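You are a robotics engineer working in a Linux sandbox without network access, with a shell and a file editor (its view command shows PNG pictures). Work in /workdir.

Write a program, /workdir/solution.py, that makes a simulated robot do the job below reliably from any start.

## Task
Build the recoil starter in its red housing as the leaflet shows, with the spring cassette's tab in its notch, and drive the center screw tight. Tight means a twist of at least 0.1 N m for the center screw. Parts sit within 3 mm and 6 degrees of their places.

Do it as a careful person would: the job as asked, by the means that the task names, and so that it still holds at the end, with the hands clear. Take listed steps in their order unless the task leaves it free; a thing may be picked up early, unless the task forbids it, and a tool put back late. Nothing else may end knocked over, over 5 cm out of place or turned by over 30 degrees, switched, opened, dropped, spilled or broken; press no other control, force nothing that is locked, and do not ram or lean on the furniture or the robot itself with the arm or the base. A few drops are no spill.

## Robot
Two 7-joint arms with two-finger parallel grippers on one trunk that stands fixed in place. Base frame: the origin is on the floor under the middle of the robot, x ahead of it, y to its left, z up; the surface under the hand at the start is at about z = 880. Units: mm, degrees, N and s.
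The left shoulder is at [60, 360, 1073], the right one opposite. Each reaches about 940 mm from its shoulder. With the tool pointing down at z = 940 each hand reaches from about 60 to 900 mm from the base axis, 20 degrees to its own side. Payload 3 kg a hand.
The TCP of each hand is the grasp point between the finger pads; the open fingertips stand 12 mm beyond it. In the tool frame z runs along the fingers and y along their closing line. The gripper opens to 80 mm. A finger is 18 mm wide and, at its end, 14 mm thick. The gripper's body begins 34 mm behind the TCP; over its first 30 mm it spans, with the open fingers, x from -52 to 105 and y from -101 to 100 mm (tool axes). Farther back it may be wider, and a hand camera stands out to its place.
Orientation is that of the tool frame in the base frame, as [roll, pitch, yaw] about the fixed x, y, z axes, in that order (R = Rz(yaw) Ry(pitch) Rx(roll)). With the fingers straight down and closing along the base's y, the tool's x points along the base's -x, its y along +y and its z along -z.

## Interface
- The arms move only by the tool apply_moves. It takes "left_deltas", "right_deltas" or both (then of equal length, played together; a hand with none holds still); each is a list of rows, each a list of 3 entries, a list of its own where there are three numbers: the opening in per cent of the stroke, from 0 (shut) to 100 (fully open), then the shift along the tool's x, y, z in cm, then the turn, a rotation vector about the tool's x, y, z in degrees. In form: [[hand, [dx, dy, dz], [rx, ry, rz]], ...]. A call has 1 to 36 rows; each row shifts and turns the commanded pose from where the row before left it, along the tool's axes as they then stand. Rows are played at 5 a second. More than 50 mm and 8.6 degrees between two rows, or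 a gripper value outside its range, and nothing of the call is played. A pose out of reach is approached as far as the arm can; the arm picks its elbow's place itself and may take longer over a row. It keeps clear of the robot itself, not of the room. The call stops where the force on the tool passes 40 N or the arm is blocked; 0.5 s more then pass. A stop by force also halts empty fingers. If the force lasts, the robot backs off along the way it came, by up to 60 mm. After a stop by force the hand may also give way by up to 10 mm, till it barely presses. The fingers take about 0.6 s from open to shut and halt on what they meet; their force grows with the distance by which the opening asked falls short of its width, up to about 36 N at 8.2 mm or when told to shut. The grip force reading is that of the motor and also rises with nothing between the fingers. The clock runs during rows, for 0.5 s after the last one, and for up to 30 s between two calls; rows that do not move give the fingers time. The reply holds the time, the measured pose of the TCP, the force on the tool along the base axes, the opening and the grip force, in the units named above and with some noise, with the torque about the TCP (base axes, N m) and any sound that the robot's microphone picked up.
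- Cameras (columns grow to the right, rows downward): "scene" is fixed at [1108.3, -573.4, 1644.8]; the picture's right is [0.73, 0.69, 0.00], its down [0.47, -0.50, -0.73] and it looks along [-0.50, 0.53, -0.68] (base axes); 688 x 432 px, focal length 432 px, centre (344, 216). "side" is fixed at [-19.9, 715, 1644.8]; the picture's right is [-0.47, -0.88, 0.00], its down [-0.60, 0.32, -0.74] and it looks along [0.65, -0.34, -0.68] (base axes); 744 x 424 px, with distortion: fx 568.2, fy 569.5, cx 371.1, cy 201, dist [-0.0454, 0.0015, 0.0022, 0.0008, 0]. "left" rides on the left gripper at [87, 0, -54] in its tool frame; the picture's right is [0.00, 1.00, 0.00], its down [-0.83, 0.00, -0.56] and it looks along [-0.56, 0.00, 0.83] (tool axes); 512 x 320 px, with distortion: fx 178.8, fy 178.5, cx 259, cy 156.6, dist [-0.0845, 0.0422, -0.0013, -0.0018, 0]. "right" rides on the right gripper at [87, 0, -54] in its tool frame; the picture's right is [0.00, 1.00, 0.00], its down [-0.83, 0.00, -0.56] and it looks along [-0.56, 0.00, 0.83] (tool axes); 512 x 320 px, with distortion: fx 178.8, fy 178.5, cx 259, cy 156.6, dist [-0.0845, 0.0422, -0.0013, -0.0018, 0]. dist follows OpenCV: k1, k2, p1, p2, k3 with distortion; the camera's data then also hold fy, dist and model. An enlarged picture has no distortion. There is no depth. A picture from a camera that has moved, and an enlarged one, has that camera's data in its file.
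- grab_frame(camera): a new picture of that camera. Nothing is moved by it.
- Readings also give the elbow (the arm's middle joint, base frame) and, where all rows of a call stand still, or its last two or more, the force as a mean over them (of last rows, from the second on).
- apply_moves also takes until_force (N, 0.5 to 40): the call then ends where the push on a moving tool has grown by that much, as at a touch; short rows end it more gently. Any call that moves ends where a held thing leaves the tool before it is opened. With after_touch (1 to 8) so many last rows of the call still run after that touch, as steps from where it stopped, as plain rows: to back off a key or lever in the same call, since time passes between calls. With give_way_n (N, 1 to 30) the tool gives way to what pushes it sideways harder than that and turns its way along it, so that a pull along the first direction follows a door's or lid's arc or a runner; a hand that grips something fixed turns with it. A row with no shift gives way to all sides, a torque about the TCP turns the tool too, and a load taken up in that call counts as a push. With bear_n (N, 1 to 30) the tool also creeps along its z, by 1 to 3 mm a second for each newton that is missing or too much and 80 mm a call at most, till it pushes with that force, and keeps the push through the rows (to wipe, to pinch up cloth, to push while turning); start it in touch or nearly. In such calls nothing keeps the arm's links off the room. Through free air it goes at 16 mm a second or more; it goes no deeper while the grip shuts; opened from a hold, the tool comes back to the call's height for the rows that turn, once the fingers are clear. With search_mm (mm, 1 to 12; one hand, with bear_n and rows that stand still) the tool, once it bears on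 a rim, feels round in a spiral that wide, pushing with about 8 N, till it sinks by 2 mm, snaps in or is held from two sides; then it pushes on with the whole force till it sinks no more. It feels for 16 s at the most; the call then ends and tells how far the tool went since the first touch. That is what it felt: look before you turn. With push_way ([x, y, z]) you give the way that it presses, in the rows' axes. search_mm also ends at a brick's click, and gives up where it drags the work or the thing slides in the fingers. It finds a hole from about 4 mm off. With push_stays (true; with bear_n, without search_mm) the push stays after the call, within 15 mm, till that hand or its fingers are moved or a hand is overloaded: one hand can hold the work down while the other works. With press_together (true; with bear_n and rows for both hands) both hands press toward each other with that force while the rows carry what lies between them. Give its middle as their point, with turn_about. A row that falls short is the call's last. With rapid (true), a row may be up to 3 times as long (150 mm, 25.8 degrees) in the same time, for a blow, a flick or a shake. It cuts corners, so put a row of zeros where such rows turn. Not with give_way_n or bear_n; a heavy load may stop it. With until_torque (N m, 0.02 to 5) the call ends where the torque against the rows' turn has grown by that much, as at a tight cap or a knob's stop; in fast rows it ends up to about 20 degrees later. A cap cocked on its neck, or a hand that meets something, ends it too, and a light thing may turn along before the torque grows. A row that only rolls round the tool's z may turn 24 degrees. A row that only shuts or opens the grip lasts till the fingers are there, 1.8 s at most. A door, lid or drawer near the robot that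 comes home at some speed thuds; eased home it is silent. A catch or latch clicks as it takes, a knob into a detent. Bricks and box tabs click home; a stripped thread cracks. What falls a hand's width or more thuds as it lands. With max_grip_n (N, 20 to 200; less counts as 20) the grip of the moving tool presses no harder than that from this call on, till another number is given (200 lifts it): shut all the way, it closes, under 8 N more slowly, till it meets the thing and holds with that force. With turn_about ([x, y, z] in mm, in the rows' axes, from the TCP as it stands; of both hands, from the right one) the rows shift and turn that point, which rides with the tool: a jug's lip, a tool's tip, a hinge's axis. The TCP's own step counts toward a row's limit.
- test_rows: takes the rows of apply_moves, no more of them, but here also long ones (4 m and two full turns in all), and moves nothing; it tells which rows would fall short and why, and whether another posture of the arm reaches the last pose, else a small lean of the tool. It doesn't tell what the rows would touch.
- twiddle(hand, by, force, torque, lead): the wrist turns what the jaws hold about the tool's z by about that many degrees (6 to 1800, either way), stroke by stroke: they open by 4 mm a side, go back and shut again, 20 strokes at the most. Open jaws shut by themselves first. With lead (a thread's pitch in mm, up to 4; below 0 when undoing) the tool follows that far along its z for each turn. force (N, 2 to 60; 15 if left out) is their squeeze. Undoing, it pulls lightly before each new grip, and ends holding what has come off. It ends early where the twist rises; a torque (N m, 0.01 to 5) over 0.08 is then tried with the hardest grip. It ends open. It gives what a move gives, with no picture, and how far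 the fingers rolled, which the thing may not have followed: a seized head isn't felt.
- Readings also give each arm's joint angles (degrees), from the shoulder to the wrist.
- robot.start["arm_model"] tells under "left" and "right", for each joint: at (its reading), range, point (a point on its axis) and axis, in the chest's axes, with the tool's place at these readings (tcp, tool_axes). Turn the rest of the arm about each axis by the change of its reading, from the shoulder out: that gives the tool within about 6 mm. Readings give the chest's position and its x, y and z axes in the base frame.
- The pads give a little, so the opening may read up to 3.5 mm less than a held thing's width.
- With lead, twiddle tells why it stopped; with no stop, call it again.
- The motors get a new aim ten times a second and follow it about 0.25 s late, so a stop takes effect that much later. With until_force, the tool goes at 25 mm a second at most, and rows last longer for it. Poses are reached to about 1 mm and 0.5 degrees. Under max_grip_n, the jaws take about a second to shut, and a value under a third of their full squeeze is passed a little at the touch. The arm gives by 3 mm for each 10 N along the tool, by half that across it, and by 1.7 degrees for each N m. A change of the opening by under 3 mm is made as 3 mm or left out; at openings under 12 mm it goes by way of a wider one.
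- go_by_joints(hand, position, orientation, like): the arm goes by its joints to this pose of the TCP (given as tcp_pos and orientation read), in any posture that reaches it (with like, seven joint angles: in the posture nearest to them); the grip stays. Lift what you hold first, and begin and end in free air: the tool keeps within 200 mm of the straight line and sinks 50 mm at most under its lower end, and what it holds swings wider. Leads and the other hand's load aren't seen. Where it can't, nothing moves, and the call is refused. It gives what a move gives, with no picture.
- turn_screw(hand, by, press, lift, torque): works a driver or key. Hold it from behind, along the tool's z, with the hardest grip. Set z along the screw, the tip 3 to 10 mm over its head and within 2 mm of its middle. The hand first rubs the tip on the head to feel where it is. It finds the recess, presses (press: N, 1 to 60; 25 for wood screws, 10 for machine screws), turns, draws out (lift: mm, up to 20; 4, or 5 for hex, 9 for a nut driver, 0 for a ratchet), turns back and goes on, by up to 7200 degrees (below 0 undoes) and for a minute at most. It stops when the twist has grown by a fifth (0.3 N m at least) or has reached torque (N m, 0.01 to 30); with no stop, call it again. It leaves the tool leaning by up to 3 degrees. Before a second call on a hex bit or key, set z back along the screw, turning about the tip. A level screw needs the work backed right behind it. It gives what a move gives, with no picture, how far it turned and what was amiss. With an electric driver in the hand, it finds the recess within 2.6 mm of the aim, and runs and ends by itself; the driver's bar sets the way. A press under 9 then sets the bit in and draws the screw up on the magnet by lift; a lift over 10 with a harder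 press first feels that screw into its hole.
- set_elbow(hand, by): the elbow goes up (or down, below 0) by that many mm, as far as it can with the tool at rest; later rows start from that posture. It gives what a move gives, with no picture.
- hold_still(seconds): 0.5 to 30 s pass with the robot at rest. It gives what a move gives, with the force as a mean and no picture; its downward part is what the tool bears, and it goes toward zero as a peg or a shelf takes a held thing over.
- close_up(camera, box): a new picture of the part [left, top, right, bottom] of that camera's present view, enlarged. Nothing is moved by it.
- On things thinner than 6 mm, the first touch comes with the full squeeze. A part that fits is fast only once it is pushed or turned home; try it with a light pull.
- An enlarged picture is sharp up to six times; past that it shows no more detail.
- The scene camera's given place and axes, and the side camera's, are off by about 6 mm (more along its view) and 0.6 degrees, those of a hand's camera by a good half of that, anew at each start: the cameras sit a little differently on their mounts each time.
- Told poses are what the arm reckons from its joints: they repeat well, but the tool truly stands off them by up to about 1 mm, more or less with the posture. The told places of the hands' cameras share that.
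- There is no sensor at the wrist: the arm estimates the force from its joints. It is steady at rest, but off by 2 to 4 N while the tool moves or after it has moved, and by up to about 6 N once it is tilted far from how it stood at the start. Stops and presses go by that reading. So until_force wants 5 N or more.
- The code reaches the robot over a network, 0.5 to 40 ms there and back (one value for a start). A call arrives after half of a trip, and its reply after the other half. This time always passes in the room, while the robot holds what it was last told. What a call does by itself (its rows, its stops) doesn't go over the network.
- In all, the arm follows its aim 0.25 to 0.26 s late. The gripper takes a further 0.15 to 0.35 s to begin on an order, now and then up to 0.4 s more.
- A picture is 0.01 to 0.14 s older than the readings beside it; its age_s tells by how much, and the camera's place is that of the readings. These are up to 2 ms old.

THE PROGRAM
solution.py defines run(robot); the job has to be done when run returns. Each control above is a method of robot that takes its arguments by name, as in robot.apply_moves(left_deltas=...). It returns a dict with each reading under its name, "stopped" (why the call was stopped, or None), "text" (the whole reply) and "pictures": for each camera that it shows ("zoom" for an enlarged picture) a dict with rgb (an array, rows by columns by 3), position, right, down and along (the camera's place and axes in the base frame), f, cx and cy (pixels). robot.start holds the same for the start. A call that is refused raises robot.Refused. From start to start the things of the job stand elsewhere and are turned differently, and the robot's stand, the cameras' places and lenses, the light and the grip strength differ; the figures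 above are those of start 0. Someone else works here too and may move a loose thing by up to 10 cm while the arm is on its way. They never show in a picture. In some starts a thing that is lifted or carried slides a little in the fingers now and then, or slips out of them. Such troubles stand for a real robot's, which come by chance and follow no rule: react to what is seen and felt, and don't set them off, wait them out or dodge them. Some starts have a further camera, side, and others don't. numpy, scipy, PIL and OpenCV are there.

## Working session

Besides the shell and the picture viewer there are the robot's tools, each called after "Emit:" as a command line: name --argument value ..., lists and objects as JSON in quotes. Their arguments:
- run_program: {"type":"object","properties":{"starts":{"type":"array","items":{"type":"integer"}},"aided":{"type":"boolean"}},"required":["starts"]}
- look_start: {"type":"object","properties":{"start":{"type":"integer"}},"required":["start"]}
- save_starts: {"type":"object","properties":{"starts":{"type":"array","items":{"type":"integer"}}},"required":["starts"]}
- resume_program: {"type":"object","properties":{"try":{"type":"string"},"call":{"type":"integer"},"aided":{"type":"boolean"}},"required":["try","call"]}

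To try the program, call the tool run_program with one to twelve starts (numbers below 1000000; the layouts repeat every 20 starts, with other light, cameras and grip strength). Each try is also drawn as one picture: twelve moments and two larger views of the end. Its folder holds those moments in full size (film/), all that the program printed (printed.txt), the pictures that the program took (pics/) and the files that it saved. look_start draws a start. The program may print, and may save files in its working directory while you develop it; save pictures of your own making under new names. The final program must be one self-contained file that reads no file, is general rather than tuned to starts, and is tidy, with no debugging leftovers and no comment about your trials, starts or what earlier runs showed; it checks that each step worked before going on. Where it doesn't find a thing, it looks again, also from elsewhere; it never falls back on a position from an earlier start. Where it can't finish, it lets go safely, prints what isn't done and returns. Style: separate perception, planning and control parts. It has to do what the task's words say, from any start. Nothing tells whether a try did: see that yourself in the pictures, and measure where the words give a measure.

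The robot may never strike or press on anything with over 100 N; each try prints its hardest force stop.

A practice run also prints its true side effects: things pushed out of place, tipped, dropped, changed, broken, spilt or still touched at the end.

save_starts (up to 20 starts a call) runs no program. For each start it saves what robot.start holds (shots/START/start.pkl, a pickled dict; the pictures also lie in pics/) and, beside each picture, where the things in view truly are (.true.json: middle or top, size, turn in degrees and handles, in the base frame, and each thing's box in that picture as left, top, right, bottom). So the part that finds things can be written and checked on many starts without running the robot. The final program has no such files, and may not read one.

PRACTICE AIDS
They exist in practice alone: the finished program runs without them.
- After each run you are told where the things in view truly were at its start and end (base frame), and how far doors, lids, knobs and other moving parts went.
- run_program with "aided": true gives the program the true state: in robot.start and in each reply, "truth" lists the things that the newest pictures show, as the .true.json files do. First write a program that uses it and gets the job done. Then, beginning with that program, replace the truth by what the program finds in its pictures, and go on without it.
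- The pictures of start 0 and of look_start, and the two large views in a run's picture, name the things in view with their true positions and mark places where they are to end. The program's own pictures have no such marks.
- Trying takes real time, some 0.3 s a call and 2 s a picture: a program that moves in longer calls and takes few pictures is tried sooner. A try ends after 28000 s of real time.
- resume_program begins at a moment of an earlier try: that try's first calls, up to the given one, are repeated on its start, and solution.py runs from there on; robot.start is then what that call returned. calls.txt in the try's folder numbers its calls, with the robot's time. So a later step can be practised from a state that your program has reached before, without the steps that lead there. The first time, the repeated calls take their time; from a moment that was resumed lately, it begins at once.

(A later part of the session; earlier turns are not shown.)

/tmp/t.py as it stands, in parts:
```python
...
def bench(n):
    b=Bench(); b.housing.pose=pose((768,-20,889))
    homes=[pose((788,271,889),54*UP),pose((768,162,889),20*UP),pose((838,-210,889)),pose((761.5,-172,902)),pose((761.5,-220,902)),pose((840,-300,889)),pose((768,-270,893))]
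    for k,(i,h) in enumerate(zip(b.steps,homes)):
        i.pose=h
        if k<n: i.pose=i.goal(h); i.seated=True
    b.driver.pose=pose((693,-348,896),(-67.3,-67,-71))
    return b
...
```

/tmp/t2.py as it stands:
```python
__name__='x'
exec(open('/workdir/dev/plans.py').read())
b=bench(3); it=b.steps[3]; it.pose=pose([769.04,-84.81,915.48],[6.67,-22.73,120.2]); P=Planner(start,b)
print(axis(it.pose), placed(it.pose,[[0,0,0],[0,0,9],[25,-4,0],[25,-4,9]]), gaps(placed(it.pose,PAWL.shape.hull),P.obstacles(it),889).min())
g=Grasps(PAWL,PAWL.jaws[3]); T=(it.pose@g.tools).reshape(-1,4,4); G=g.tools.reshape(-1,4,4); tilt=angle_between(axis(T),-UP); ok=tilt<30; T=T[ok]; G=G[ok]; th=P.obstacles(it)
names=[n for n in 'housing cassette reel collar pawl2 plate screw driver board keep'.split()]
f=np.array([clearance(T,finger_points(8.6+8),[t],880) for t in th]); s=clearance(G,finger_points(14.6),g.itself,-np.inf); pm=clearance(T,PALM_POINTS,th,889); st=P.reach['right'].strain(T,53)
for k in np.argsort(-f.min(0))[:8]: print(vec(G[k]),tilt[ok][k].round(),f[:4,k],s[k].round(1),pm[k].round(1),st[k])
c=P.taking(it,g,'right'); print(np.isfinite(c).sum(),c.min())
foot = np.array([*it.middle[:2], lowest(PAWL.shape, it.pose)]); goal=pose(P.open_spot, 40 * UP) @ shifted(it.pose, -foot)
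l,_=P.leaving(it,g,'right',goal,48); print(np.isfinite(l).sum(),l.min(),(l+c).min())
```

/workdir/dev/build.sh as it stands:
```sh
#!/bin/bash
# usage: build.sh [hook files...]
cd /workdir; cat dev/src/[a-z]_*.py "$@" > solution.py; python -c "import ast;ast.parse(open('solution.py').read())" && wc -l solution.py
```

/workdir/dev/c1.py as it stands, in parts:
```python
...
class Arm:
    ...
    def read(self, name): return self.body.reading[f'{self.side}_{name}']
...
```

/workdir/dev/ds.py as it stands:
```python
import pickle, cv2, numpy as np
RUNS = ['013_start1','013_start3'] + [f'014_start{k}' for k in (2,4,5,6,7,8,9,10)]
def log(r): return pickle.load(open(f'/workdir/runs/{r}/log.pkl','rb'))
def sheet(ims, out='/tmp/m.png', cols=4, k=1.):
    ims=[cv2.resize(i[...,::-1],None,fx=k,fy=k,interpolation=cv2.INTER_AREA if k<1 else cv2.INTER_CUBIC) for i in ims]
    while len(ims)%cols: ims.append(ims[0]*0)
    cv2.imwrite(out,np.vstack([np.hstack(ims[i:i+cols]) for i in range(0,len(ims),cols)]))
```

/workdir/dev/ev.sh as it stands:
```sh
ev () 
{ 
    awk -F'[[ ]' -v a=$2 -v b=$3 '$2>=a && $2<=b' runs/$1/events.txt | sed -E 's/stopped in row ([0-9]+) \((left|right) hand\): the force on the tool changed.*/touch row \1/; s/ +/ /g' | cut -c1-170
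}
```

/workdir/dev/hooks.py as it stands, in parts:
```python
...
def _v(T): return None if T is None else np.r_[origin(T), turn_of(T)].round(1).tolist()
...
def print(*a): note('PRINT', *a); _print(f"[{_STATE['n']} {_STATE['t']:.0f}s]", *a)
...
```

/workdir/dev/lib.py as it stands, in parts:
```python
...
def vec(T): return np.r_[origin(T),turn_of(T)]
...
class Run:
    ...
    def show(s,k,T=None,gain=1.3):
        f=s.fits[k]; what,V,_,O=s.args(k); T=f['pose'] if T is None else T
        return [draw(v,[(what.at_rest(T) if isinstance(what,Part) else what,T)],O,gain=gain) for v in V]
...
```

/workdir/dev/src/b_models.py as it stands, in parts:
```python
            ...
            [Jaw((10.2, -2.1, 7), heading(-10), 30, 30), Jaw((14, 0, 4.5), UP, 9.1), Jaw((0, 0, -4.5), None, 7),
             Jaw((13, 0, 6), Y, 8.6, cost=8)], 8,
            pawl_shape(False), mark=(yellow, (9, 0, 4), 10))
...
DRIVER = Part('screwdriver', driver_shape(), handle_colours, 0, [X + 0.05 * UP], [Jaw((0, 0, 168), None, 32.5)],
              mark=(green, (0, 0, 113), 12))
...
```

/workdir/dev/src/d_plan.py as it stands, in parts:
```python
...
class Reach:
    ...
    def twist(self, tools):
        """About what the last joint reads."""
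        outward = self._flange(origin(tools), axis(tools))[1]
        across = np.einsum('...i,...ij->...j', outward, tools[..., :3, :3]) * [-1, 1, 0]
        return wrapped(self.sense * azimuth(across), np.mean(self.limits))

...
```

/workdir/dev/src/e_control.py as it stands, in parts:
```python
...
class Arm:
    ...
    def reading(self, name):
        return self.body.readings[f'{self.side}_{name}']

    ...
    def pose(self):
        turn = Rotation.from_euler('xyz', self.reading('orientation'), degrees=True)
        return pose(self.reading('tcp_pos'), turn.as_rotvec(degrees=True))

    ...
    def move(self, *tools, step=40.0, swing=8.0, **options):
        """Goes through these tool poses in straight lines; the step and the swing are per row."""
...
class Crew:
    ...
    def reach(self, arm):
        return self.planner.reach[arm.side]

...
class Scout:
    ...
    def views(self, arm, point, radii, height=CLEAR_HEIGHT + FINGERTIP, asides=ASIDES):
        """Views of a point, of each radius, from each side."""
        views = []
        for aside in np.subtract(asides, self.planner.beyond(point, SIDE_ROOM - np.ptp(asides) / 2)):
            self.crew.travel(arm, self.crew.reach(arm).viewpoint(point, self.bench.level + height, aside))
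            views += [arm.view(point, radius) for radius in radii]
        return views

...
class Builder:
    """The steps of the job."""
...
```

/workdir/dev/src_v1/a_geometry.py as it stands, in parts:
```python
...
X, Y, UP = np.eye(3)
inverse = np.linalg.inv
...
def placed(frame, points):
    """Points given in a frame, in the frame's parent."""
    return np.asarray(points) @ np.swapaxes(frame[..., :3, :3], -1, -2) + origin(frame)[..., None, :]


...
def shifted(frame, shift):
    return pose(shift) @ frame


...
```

```bash
cd /workdir && sed -i 's/Jaw((13, 0, 6), Y, 8.6, cost=8)/Jaw((14, 0, 8), Y, 8.6, cost=8)/' dev/src/b_models.py;  OMP_NUM_THREADS=1 python /tmp/t2.py | tail -5;  sed "s/{DROPS}/{'pawl', 'center screw', 'friction collar', 'friction plate'}/" dev/drops.py > /tmp/x.py; dev/build.sh dev/hooks.py /tmp/x.py
```

```text
[  17.56    0.     14.21   -0.   -175.     -0.  ] 16.0 [-0.7  10.    1.99 10.  ] 2.8 10.0 0.6176008116794719
[ 17.69   0.    15.71 179.83   0.    -7.85] 16.0 [-0.71 10.    2.89 10.  ] 2.8 10.0 0.35848906073599346
[  17.69    0.     15.71   -0.   -175.     -0.  ] 16.0 [-0.71 10.    2.89 10.  ] 2.8 10.0 0.6176008116794719
0 inf
415 9.627920549402138 inf
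1969 solution.py
```

Emit:
run_program --starts '[23,25,26,27]' --aided true

```text
start 23: the program ran to its end; ended at 1260 s after 713 calls; force stops 0; side effects: none; picture: runs/022_start23/film.png
truly, at the start (base frame, mm): spring cassette middle [785.0, 268.0, 894.0], turned -35.0 degrees; rope reel middle [768.0, 162.0, 902.0], turned -70.0 degrees; starter pawl middle [772.0, -172.0, 902.0], turned -90.0 degrees; starter pawl middle [772.0, -220.0, 902.0], turned -90.0 degrees; friction collar middle [838.0, -210.0, 894.0], turned -90.0 degrees; friction plate middle [840.0, -300.0, 894.0], turned -90.0 degrees; center screw middle [768.0, -270.0, 902.0], turned -90.0 degrees; cross screwdriver middle [694.0, -248.0, 904.0], turned -90.0 degrees; maple block middle [770.0, -590.0, 915.0], turned 100.0 degrees; starter housing middle [777.0, -1.0, 915.0], turned -90.0 degrees; starter job board middle [768.0, -20.0, 903.0], turned -90.0 degrees
truly, at the end (base frame, mm): spring cassette middle [763.0, -19.0, 899.0], turned -90.0 degrees; rope reel middle [769.0, -20.0, 917.0], turned -92.0 degrees; starter pawl middle [767.0, 0.0, 927.0], turned 88.0 degrees; starter pawl middle [770.0, -38.0, 927.0], turned -91.0 degrees; friction collar middle [769.0, -20.0, 932.0], turned -100.0 degrees; friction plate middle [769.0, -20.0, 943.0], turned -92.0 degrees; center screw middle [768.0, -20.0, 943.0], turned -146.0 degrees; cross screwdriver middle [694.0, -246.0, 904.0], turned -90.0 degrees; starter leaflet middle [636.0, 622.0, 1013.0], turned -59.0 degrees; maple block middle [770.0, -590.0, 915.0], turned 100.0 degrees; starter job board middle [768.0, -20.0, 903.0], turned -90.0 degrees; starter housing middle [777.0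, -1.0, 915.0], turned -90.0 degrees
truly, parts that move: measuring drawer slides from 0 (shut) to 352 (open) mm: 0 at the start, 0 to 0 on the way, 0 at the end; spanners drawer slides from 0 (shut) to 352 (open) mm: 0 at the start, 0 to 0 on the way, 0 at the end; tire inflator pressure dial turns from 0 (shut) to 120 (open) degrees: 0 at the start, 0 to 0 on the way, 0 at the end; tire inflator start button slides from 0 (shut) to 4 (open) mm: -0 at the start, -0 to -0 on the way, -0 at the end; locks drawer slides from 0 (shut) to 352 (open) mm: 0 at the start, 0 to 0 on the way, 0 at the end
[121 179s] Trying again: the spring cassette does not sit in its place.
[306 485s] Trying again: the pawl had to be moved first.
[712 1257s] built

start 25: the program ran to its end; ended at 614 s after 380 calls; force stops 0; side effects: none; picture: runs/022_start25/film.png
truly, at the start (base frame, mm): spring cassette middle [785.0, 268.0, 894.0], turned -35.0 degrees; rope reel middle [768.0, 162.0, 902.0], turned -70.0 degrees; starter pawl middle [772.0, -172.0, 902.0], turned -90.0 degrees; starter pawl middle [772.0, -220.0, 902.0], turned -90.0 degrees; friction collar middle [838.0, -210.0, 894.0], turned -90.0 degrees; friction plate middle [840.0, -300.0, 894.0], turned -90.0 degrees; cross screwdriver middle [694.0, -248.0, 904.0], turned -90.0 degrees; starter housing middle [777.0, -1.0, 915.0], turned -90.0 degrees; starter job board middle [768.0, -20.0, 903.0], turned -90.0 degrees
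truly, at the end (base frame, mm): spring cassette middle [764.0, -20.0, 899.0], turned -91.0 degrees; rope reel middle [769.0, -20.0, 917.0], turned -90.0 degrees; starter pawl middle [767.0, 0.0, 927.0], turned 90.0 degrees; starter pawl middle [798.0, -171.0, 893.0], turned -91.0 degrees; friction collar middle [769.0, -20.0, 932.0], turned -114.0 degrees; friction plate middle [840.0, -300.0, 894.0], turned -90.0 degrees; cross screwdriver middle [694.0, -248.0, 904.0], turned -90.0 degrees; starter leaflet middle [622.0, 631.0, 1013.0], turned -78.0 degrees; maple block middle [770.0, -590.0, 915.0], turned 100.0 degrees; starter job board middle [768.0, -20.0, 903.0], turned -90.0 degrees; starter housing middle [778.0, -1.0, 915.0], turned -90.0 degrees
truly, parts that move: measuring drawer slides from 0 (shut) to 352 (open) mm: 0 at the start, 0 to 0 on the way, 0 at the end; spanners drawer slides from 0 (shut) to 352 (open) mm: 0 at the start, 0 to 0 on the way, 0 at the end; tire inflator pressure dial turns from 0 (shut) to 120 (open) degrees: 0 at the start, 0 to 0 on the way, 0 at the end; tire inflator start button slides from 0 (shut) to 4 (open) mm: -0 at the start, -0 to -0 on the way, -0 at the end; locks drawer slides from 0 (shut) to 352 (open) mm: 0 at the start, 0 to 0 on the way, 0 at the end; bronze bushing slides from 0 (shut) to 17 (open) mm: 0 at the start, 0 to 0 on the way, 0 at the end
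[293 458s] Trying again: the pawl had to be moved first.
[379 599s] STOPPED the pawl cannot be taken as it lies

start 26: the program ran to its end; ended at 1193 s after 674 calls; force stops 5, the hardest at 46 N; side effects: none; picture: runs/022_start26/film.png
truly, at the start (base frame, mm): spring cassette middle [785.0, 268.0, 894.0], turned -35.0 degrees; rope reel middle [768.0, 162.0, 902.0], turned -70.0 degrees; starter pawl middle [772.0, -172.0, 902.0], turned -90.0 degrees; starter pawl middle [772.0, -220.0, 902.0], turned -90.0 degrees; friction collar middle [838.0, -210.0, 894.0], turned -90.0 degrees; friction plate middle [840.0, -300.0, 894.0], turned -90.0 degrees; center screw middle [768.0, -270.0, 902.0], turned -90.0 degrees; cross screwdriver middle [694.0, -248.0, 904.0], turned -90.0 degrees; starter housing middle [777.0, -1.0, 915.0], turned -90.0 degrees; starter job board middle [768.0, -20.0, 903.0], turned -90.0 degrees; tire inflator pressure dial middle [922.0, 5.0, 940.0], turned to 0.0 degrees (shut 0.0, open 120.0); tire inflator start button middle [929.0, -50.0, 928.0], slid to -0.0 (shut 0.0, open 4.0); tire inflator air chuck middle [990.0, -130.0, 1022.0], turned -90.0 degrees; ball pressurizer cap middle [1100.0, 220.0, 1107.0], turned 90.0 degrees
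truly, at the end (base frame, mm): spring cassette middle [764.0, -20.0, 899.0], turned -90.0 degrees; rope reel middle [768.0, -20.0, 917.0], turned -91.0 degrees; starter pawl middle [766.0, -2.0, 927.0], turned 90.0 degrees; starter pawl middle [770.0, -39.0, 927.0], turned -89.0 degrees; friction collar middle [768.0, -20.0, 932.0], turned -113.0 degrees; friction plate middle [768.0, -20.0, 943.0], turned -87.0 degrees; center screw middle [768.0, -20.0, 943.0], turned -159.0 degrees; starter leaflet middle [682.0, 620.0, 1013.0], turned -78.0 degrees; cross screwdriver middle [828.0, -126.0, 921.0], turned 109.0 degrees; maple block middle [770.0, -590.0, 915.0], turned 100.0 degrees; starter job board middle [768.0, -20.0, 903.0], turned -90.0 degrees; starter housing middle [777.0, -1.0, 915.0], turned -90.0 degrees
truly, parts that move: tire inflator pressure dial turns from 0 (shut) to 120 (open) degrees: 0 at the start, 0 to 0 on the way, 0 at the end; tire inflator start button slides from 0 (shut) to 4 (open) mm: -0 at the start, -0 to -0 on the way, -0 at the end; measuring drawer slides from 0 (shut) to 352 (open) mm: 0 at the start, 0 to 0 on the way, 0 at the end; locks drawer slides from 0 (shut) to 352 (open) mm: 0 at the start, 0 to 0 on the way, 0 at the end
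[75 115s] Trying again: the spring cassette is no longer where it was.
[275 435s] Trying again: the pawl had to be moved first.
[284 468s] Trying again: the pawl is no longer where it was.
[663 1177s] Trying again: the screwdriver slipped out of the fingers.
[664 1179s] Trying again: the right hand met something on its way.
[665 1180s] Trying again: the right hand met something on its way.
[666 1181s] Trying again: the right hand met something on its way.
[667 1182s] Trying again: the right hand met something on its way.
[673 1188s] STOPPED the screwdriver cannot be taken as it lies

start 27: the program ran to its end; ended at 972 s after 564 calls; force stops 0; side effects: none; picture: runs/022_start27/film.png
truly, at the start (base frame, mm): spring cassette middle [785.0, 268.0, 894.0], turned -35.0 degrees; rope reel middle [768.0, 162.0, 902.0], turned -70.0 degrees; starter pawl middle [772.0, -172.0, 902.0], turned -90.0 degrees; starter pawl middle [772.0, -220.0, 902.0], turned -90.0 degrees; friction collar middle [838.0, -210.0, 894.0], turned -90.0 degrees; friction plate middle [840.0, -300.0, 894.0], turned -90.0 degrees; center screw middle [768.0, -270.0, 902.0], turned -90.0 degrees; cross screwdriver middle [694.0, -248.0, 904.0], turned -90.0 degrees; starter housing middle [777.0, -1.0, 915.0], turned -90.0 degrees; starter job board middle [768.0, -20.0, 903.0], turned -90.0 degrees
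truly, at the end (base frame, mm): spring cassette middle [764.0, -20.0, 899.0], turned -90.0 degrees; rope reel middle [768.0, -20.0, 917.0], turned -91.0 degrees; starter pawl middle [771.0, -40.0, 927.0], turned -91.0 degrees; starter pawl middle [767.0, -2.0, 927.0], turned 90.0 degrees; friction collar middle [769.0, -21.0, 932.0], turned -66.0 degrees; friction plate middle [769.0, -20.0, 943.0], turned -97.0 degrees; center screw middle [755.0, -109.0, 893.0], turned -62.0 degrees; cross screwdriver middle [694.0, -248.0, 904.0], turned -90.0 degrees; starter leaflet middle [713.0, 595.0, 1013.0], turned -70.0 degrees; maple block middle [770.0, -590.0, 915.0], turned 100.0 degrees; starter job board middle [768.0, -20.0, 903.0], turned -90.0 degrees; starter housing middle [777.0, -1.0, 915.0], turned -90.0 degrees
truly, parts that move: measuring drawer slides from 0 (shut) to 352 (open) mm: 0 at the start, 0 to 0 on the way, 0 at the end; spanners drawer slides from 0 (shut) to 352 (open) mm: 0 at the start, 0 to 0 on the way, 0 at the end; tire inflator pressure dial turns from 0 (shut) to 120 (open) degrees: 0 at the start, 0 to 0 on the way, 0 at the end; tire inflator start button slides from 0 (shut) to 4 (open) mm: -0 at the start, -0 to -0 on the way, -0 at the end; locks drawer slides from 0 (shut) to 352 (open) mm: 0 at the start, 0 to 0 on the way, 0 at the end
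[230 374s] Trying again: the pawl had to be moved first.
[322 541s] Trying again: the pawl had to be moved first.
[354 595s] Trying again: the pawl had to be moved first.
[372 639s] Trying again: the pawl slipped out of the fingers.
[563 946s] STOPPED the center screw cannot be taken as it lies
```

```bash
cd /workdir; . dev/ev.sh; ev 022_start26 655 674 | grep -v "track.*identify\|torque" | cut -c1-230; grep -h DROPPED runs/022_start2[357]/events.txt | grep -v pawl | cut -c1-150; cat > /tmp/t4.py <<'E'
exec(open('/workdir/dev/lib.py').read())
ims=[]
for n in (25,27,26):
    R=Run(f'022_start{n}'); k=[k for k,f in enumerate(R.fits) if f['kind']=='identify'][-1]; ims+=R.show(k,gain=1); print(R.fits[k]['support'],vec(R.fits[k]['pose']))
sheet(ims[::2]+ims[1::2],cols=3,k=1)
E
OMP_NUM_THREADS=1 python /tmp/t4.py
```

```text
[659 1167s] ! apply_moves ["right hand out of reach, approached as far as the arm can: row 1 (row 1: the arm would meet the robot's body; short by 0.0 mm and "]
[661 1171s] STROKE True -0.28 [769.1 -19.5 951.1]
[662 1174s] DONE drive the screw tight
[663 1177s] ! apply_moves ['stops so far: 1, the hardest at 42 N', 'stopped in row 12 (right hand): the force on the tool passed its limit at 42 N (the readings are from 
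[663 1177s] PRINT Trying again: the screwdriver slipped out of the fingers.
[664 1179s] ! apply_moves ['stops so far: 2, the hardest at 46 N', 'stopped in row 6 (right hand): the force on the tool passed its limit at 46 N (the readings are from a
[664 1179s] PRINT Trying again: the right hand met something on its way.
[665 1180s] ! apply_moves ['stops so far: 3, the hardest at 46 N', 'stopped in row 1 (right hand): the force on the tool passed its limit at 46 N (the readings are from a
[665 1180s] PRINT Trying again: the right hand met something on its way.
[666 1181s] ! apply_moves ['stops so far: 4, the hardest at 46 N', 'stopped in row 1 (right hand): the force on the tool passed its limit at 46 N (the readings are from a
[666 1181s] PRINT Trying again: the right hand met something on its way.
[667 1182s] ! apply_moves ['stops so far: 5, the hardest at 46 N', 'stopped in row 1 (right hand): the force on the tool passed its limit at 44 N (the readings are from a
[667 1182s] PRINT Trying again: the right hand met something on its way.
[668 1183s] ! apply_moves ['stops so far: 5, the hardest at 46 N']
[669 1183s] guess screwdriver 159 [([830.0, -30.0, 890.0], 87, 0.52), ([908.0, -317.0, 891.0], 87, 0.35)] 0.1s
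[670 1185s] ! apply_moves ['stops so far: 5, the hardest at 46 N']
[672 1188s] ! apply_moves ['stops so far: 5, the hardest at 46 N']
[673 1188s] #182 identify screwdriver examine sup 0.57 [832.3, -17.8, 880.0, 75.7, -61.2, 79.7] d [ 1.8 12.4 -9.7 -0. -0. 1.8] 0.9s
[673 1188s] plan screwdriver None 0.5s
[673 1188s] PRINT STOPPED the screwdriver cannot be taken as it lies
[674 1192s] ! apply_moves ['stops so far: 5, the hardest at 46 N']
[223 347s] DROPPED friction collar [ 813.1 -119.   970.8] [('friction collar', [813.0, -119.0, 894.0], -105.0, 0)]
[472 758s] DROPPED friction plate [ 840.9 -210.1  971.8] [('friction plate', [841.0, -210.0, 894.0], -90.0, 0)]
[562 893s] DROPPED center screw [ 769.4 -150.4  983. ] [('center screw', [769.0, -150.0, 911.0], -90.0, 0), ('cross screwdriver', [694.0, -248.0, 904.
[210 321s] DROPPED friction collar [ 820.5 -119.2  969.8] [('friction collar', [821.0, -119.0, 894.0], -105.0, 0)]
[161 253s] DROPPED friction collar [ 797.  -102.2  971.3] [('friction collar', [798.0, -103.0, 894.0], -53.0, 0)]
[450 780s] DROPPED friction plate [ 804.8 -147.4  972.3] [('friction plate', [805.0, -147.0, 902.0], -90.0, 17)]
[507 865s] DROPPED center screw [ 747.4 -116.7  983.6] [('center screw', [755.0, -109.0, 893.0], -62.0, 78), ('cross screwdriver', [694.0, -248.0, 904
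0.9034522376323423 [ 797.58 -161.02  893.21  -65.72   72.72  -69.49]
0.8184143240961805 [ 748.51 -115.37  891.79  -92.79  -33.91 -112.  ]
0.5695279295736111 [832.29 -17.82 879.96  75.74 -61.19  79.67]
```

View /tmp/m.png

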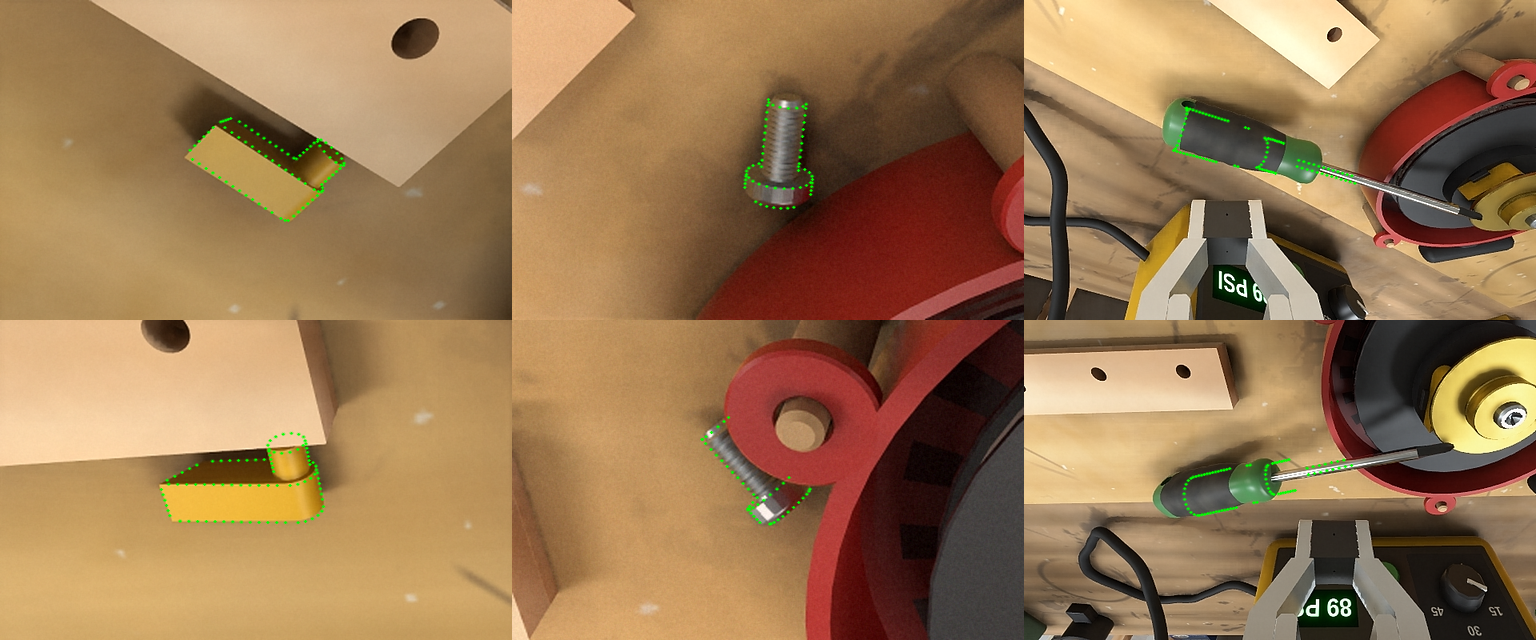

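```bash
cd /workdir && sed -n '/^\[640 /,/^\[664 /p' runs/022_start26/events.txt | grep -v "track" | cut -c1-175 | tail -22; ls runs/022_start26 runs/022_start26/film; grep "plan screwdriver\|driving" runs/022_start26/events.txt | head; grep -l "meet the robot" runs/*/events.txt
```

```text
[645 1144s]     torque 0.09 yaw 76.0 tip [769.8 -19.3 950.8]
[646 1145s]     torque 0.25 yaw 70.0 tip [769.7 -19.6 950.6]
[647 1147s]     torque 0.23 yaw 65.0 tip [769.6 -19.8 950.6]
[648 1149s]     torque 0.28 yaw 58.0 tip [769.5 -19.9 950.5]
[649 1150s]     torque 0.34 yaw 53.0 tip [769.8 -20.1 950.6]
[650 1152s]     torque 0.31 yaw 47.0 tip [769.8 -20.2 950.6]
[651 1154s]     torque 0.41 yaw 41.0 tip [769.4 -20.6 950.5]
[652 1156s]     torque 0.41 yaw 35.0 tip [769.2 -20.9 950.6]
[653 1157s]     torque 0.44 yaw 29.0 tip [769.2 -21.1 950.3]
[654 1159s]     torque 0.37 yaw 24.0 tip [768.9 -20.9 950.4]
[655 1161s]     torque 0.49 yaw 18.0 tip [768.8 -20.9 950.3]
[656 1162s]     torque 0.54 yaw 12.0 tip [768.8 -20.9 950.2]
[657 1164s]     torque 0.59 yaw 6.0 tip [768.7 -20.6 950.3]
[658 1166s]     torque 0.62 yaw 0.0 tip [769.4 -19.7 950.3]
[659 1167s]    ! apply_moves ["right hand out of reach, approached as far as the arm can: row 1 (row 1: the arm would meet the robot's body; short by 0.0 mm and "]
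[659 1167s]     torque 0.62 yaw -0.0 tip [769.6 -19.5 950.3]
[660 1168s]     torque -0.09 yaw 5.0 tip [769.6 -19.2 950.4]
[661 1171s] STROKE True -0.28 [769.1 -19.5 951.1]
[662 1174s] DONE drive the screw tight
[663 1177s]    ! apply_moves ['stops so far: 1, the hardest at 42 N', 'stopped in row 12 (right hand): the force on the tool passed its limit at 42 N (the readings are from af
[663 1177s] PRINT Trying again: the screwdriver slipped out of the fingers.
[664 1179s]    ! apply_moves ['stops so far: 2, the hardest at 46 N', 'stopped in row 6 (right hand): the force on the tool passed its limit at 46 N (the readings are from aft
runs/022_start26:
calls.txt
events.txt
film
film.png
log.pkl
pics
printed.txt
solution.py

runs/022_start26/film:
00_0s.png
01_38s.png
02_77s.png
03_113s.png
04_160s.png
05_234s.png
06_326s.png
07_504s.png
08_698s.png
09_816s.png
10_1044s.png
11_1193s.png
[673 1188s] plan screwdriver None 0.5s
runs/022_start26/events.txt
```

View /workdir/runs/022_start26/film.png

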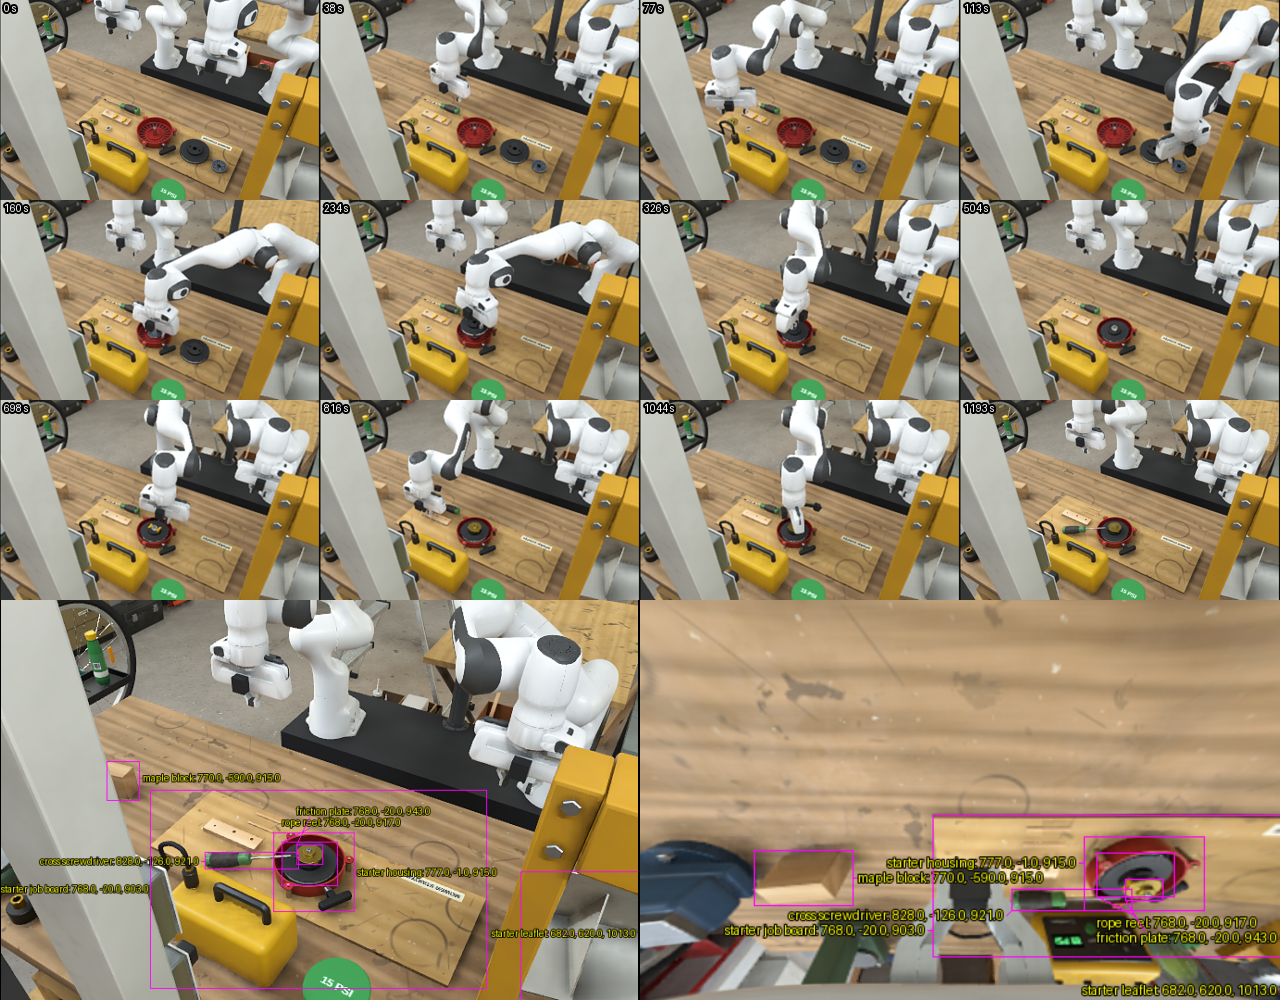

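```bash
cd /workdir && sed -n 660,664p runs/022_start26/calls.txt; cat > /tmp/t4.py <<'E'
exec(open('/workdir/dev/lib.py').read())
R=Run('022_start26'); f=[f for f in R.fits if f['name']=='screwdriver' and f['caller']=='close_on'][-1]
e=R.views[f['views'][0]]; tool=shifted(e['tool'],-28*UP); print(vec(tool).tolist(), vec(f['pose']).tolist())
open('/tmp/x.py','w').write(f'''
def _run(robot):
    b = Builder(robot); arm = b.crew.arms['right']; arm.gap = 0
    b.bench.housing.pose = pose((768,-20,889))
    home = pose(*np.reshape({vec(tool).tolist()},(2,3))); frame = inverse(home) @ pose(*np.reshape({vec(f['pose']).tolist()},(2,3)))
    load = placed(frame, DRIVER.shape.hull)
    route = b.crew.reach(arm).route(arm.aim, shifted(home, 18*UP), 954+10, load)
    print(arm.reading('joint angles'), arm.reading('elbow'), _v(arm.pose), b.crew.reach(arm).twist(arm.pose))
    for T in route[:-1]:
        s = arm.move(T, step=25, swing=5)
        print(_v(T), b.crew.reach(arm).twist(T).round(), np.round(arm.reading('joint angles')), np.round(arm.reading('elbow')), arm.reading('force'), s)
        robot.grab_frame(camera='scene')
        if s: break
''')
E
OMP_NUM_THREADS=1 python /tmp/t4.py; dev/build.sh dev/hooks.py /tmp/x.py
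```

```text
660 1168.3 s apply_moves
661 1170.8 s apply_moves
662 1173.9 s apply_moves
663 1176.8 s apply_moves
664 1179.1 s apply_moves
[694.7, -176.8, 909.8, 105.43474413092623, -106.4828141750356, 35.01062522431817] [693.6805850283595, -347.56712305740814, 895.81902401077, -67.40071402130842, -66.83962843600298, -71.04258987220767]
1947 solution.py
```

Emit:
resume_program --try "022_start26" --call 662

```text
start 26: the program ran to its end; ended at 1174 s after 0 calls; force stops 0; side effects: wj rs driver is still touched; picture: runs/023_start26/film.png
truly, at the start (base frame, mm): spring cassette middle [785.0, 268.0, 894.0], turned -35.0 degrees; rope reel middle [768.0, 162.0, 902.0], turned -70.0 degrees; starter pawl middle [772.0, -172.0, 902.0], turned -90.0 degrees; starter pawl middle [772.0, -220.0, 902.0], turned -90.0 degrees; friction collar middle [838.0, -210.0, 894.0], turned -90.0 degrees; friction plate middle [840.0, -300.0, 894.0], turned -90.0 degrees; center screw middle [768.0, -270.0, 902.0], turned -90.0 degrees; cross screwdriver middle [694.0, -248.0, 904.0], turned -90.0 degrees; starter housing middle [777.0, -1.0, 915.0], turned -90.0 degrees; starter job board middle [768.0, -20.0, 903.0], turned -90.0 degrees; tire inflator pressure dial middle [922.0, 5.0, 940.0], turned to 0.0 degrees (shut 0.0, open 120.0); tire inflator start button middle [929.0, -50.0, 928.0], slid to -0.0 (shut 0.0, open 4.0); tire inflator air chuck middle [990.0, -130.0, 1022.0], turned -90.0 degrees; ball pressurizer cap middle [1100.0, 220.0, 1107.0], turned 90.0 degrees
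truly, at the end (base frame, mm): spring cassette middle [764.0, -20.0, 899.0], turned -91.0 degrees; rope reel middle [768.0, -20.0, 917.0], turned -91.0 degrees; starter pawl middle [766.0, -1.0, 927.0], turned 90.0 degrees; starter pawl middle [769.0, -39.0, 927.0], turned -90.0 degrees; friction collar middle [768.0, -20.0, 932.0], turned -113.0 degrees; friction plate middle [768.0, -20.0, 943.0], turned -88.0 degrees; center screw middle [768.0, -20.0, 943.0], turned -160.0 degrees; cross screwdriver middle [765.0, -21.0, 1052.0], turned -174.0 degrees; starter housing middle [777.0, -1.0, 915.0], turned -90.0 degrees; starter job board middle [768.0, -20.0, 903.0], turned -90.0 degrees; tire inflator pressure dial middle [922.0, 5.0, 940.0], turned to 0.0 degrees (shut 0.0, open 120.0); tire inflator start button middle [929.0, -50.0, 928.0], slid to -0.0 (shut 0.0, open 4.0); tire inflator air chuck middle [990.0, -130.0, 1022.0], turned -90.0 degrees; tire inflator middle [988.0, -50.0, 961.0], turned -90.0 degrees; starter leaflet middle [682.0, 620.0, 1013.0], turned -78.0 degrees; tire inflator hose middle [991.0, -254.0, 942.0]
truly, parts that move: tire inflator pressure dial turns from 0 (shut) to 120 (open) degrees: 0 at the start, 0 to 0 on the way, 0 at the end; tire inflator start button slides from 0 (shut) to 4 (open) mm: -0 at the start, -0 to -0 on the way, -0 at the end; measuring drawer slides from 0 (shut) to 352 (open) mm: 0 at the start, 0 to 0 on the way, 0 at the end; locks drawer slides from 0 (shut) to 352 (open) mm: 0 at the start, 0 to 0 on the way, 0 at the end
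Traceback (most recent call last):
  File "solution.py", line 1925, in run
    try: _run(robot)
         ~~~~^^^^^^^
  File "solution.py", line 1937, in _run
    b = Builder(robot); arm = b.crew.arms['right']; arm.gap = 0
  File "solution.py", line 1611, in __init__
    self.crew = Crew(robot)
                ~~~~^^^^^^^
  File "solution.py", line 1460, in __init__
    self.arms = {side: Arm(self.body, side) for side in self.planner.reach}
                       ~~~^^^^^^^^^^^^^^^^^
  File "solution.py", line 1323, in __init__
    self.lens = body.robot.start['pictures'][side]
                ~~~~~~~~~~~~~~~~~~~~~~~~~~~~^^^^^^
KeyError: 'left'
```

```bash
cd /workdir && python - <<'E'
import pickle,json,numpy as np
s=pickle.load(open('shots/0/start.pkl','rb'))
m=json.loads(json.dumps(s['arm_model'],default=lambda a:np.asarray(a).tolist()))
open('dev/resume.py','w').write(f'''
def _shim(robot):
    robot.start.setdefault('arm_model', {m!r})
    robot.start.setdefault('pictures', {{}})
    for c in ('left', 'right', 'scene'):
        if c not in robot.start['pictures']: robot.start['pictures'][c] = robot.grab_frame(camera=c)['pictures'][c]
_hooked = run
def run(robot):
    _shim(robot); _hooked(robot)
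''')
E
dev/build.sh dev/hooks.py /tmp/x.py dev/resume.py
```

```text
1956 solution.py
```

Emit:
resume_program --try "022_start26" --call 662

```text
start 26: the program ran to its end; ended at 1183 s after 17 calls; force stops 0; side effects: wj rs driver is still touched; picture: runs/024_start26/film.png
truly, at the start (base frame, mm): spring cassette middle [785.0, 268.0, 894.0], turned -35.0 degrees; rope reel middle [768.0, 162.0, 902.0], turned -70.0 degrees; starter pawl middle [772.0, -172.0, 902.0], turned -90.0 degrees; starter pawl middle [772.0, -220.0, 902.0], turned -90.0 degrees; friction collar middle [838.0, -210.0, 894.0], turned -90.0 degrees; friction plate middle [840.0, -300.0, 894.0], turned -90.0 degrees; center screw middle [768.0, -270.0, 902.0], turned -90.0 degrees; cross screwdriver middle [694.0, -248.0, 904.0], turned -90.0 degrees; starter housing middle [777.0, -1.0, 915.0], turned -90.0 degrees; starter job board middle [768.0, -20.0, 903.0], turned -90.0 degrees; tire inflator pressure dial middle [922.0, 5.0, 940.0], turned to 0.0 degrees (shut 0.0, open 120.0); tire inflator start button middle [929.0, -50.0, 928.0], slid to -0.0 (shut 0.0, open 4.0); tire inflator air chuck middle [990.0, -130.0, 1022.0], turned -90.0 degrees; ball pressurizer cap middle [1100.0, 220.0, 1107.0], turned 90.0 degrees
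truly, at the end (base frame, mm): rope reel middle [768.0, -20.0, 917.0], turned -91.0 degrees; starter pawl middle [769.0, -39.0, 927.0], turned -90.0 degrees; friction plate middle [768.0, -20.0, 943.0], turned -88.0 degrees; cross screwdriver middle [694.0, -250.0, 981.0], turned -90.0 degrees; starter job board middle [768.0, -20.0, 903.0], turned -90.0 degrees; starter housing middle [777.0, -1.0, 915.0], turned -90.0 degrees; tire inflator start button middle [929.0, -50.0, 928.0], slid to -0.0 (shut 0.0, open 4.0); tire inflator pressure dial middle [922.0, 5.0, 940.0], turned to 0.0 degrees (shut 0.0, open 120.0); tire inflator air chuck middle [990.0, -130.0, 1022.0], turned -90.0 degrees; tire inflator hose middle [991.0, -254.0, 942.0]; tire inflator middle [988.0, -50.0, 961.0], turned -90.0 degrees; starter leaflet middle [682.0, 620.0, 1013.0], turned -78.0 degrees; locks drawer middle [579.0, 0.0, 670.0], slid to 0.0 (shut 0.0, open 352.0); maple block middle [770.0, -590.0, 915.0], turned 100.0 degrees; tire inflator cord middle [1117.0, -37.0, 935.0]
truly, parts that move: tire inflator pressure dial turns from 0 (shut) to 120 (open) degrees: 0 at the start, 0 to 0 on the way, 0 at the end; tire inflator start button slides from 0 (shut) to 4 (open) mm: -0 at the start, -0 to -0 on the way, -0 at the end; locks drawer slides from 0 (shut) to 352 (open) mm: 0 at the start, 0 to 0 on the way, 0 at the end
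[0 0s] [65.9, 31.3, -46.1, 97.5, 2.0, 13.8, 27.9] [200.9, -189.8, 1313.1] [764.5, -21.1, 1124.1, -4.6, 130.4, 2.9] 29.29314514645452
[1 1175s] [764.5, -21.1, 1133.9, -4.6, 130.4, 2.9] 29.0 [ 66.  31. -46.  97.   2.  15.  28.] [ 200. -192. 1316.] [0.6, 2.3, -0.7] None
[2 1176s] [752.9, -47.1, 1126.3, -22.6, 135.7, -12.9] 12.0 [ 66.  28. -47.  97.  -6.  26.  16.] [ 195. -203. 1326.] [-0.1, 2.3, 0.0] None
[3 1178s] [741.2, -73.0, 1103.0, -42.2, 140.8, -27.6] -5.0 [ 64.  27. -44.  96. -11.  37.   1.] [ 198. -209. 1328.] [0.8, 2.1, -0.1] None
[4 1179s] [729.6, -99.0, 1068.5, -63.9, 145.3, -39.8] -22.0 [ 61.  28. -41.  94. -14.  48. -14.] [ 208. -207. 1321.] [0.3, 2.8, 0.2] None
[5 1181s] [718.0, -124.9, 1030.8, -87.9, 148.1, -47.9] -38.0 [ 56.  32. -37.  91. -14.  58. -30.] [ 224. -202. 1307.] [-0.7, 1.7, 0.2] None
[6 1182s] [706.3, -150.9, 998.9, 98.3, -127.4, 43.6] -55.0 [ 54.  36. -35.  88. -14.  68. -46.] [ 240. -196. 1290.] [-0.9, 2.3, 0.4] None
[7 1183s] [694.7, -176.8, 985.7, 105.4, -106.5, 35.0] -72.0 [ 50.  38. -32.  85. -16.  77. -63.] [ 255. -198. 1279.] [-1.3, 1.2, -0.2] None
```

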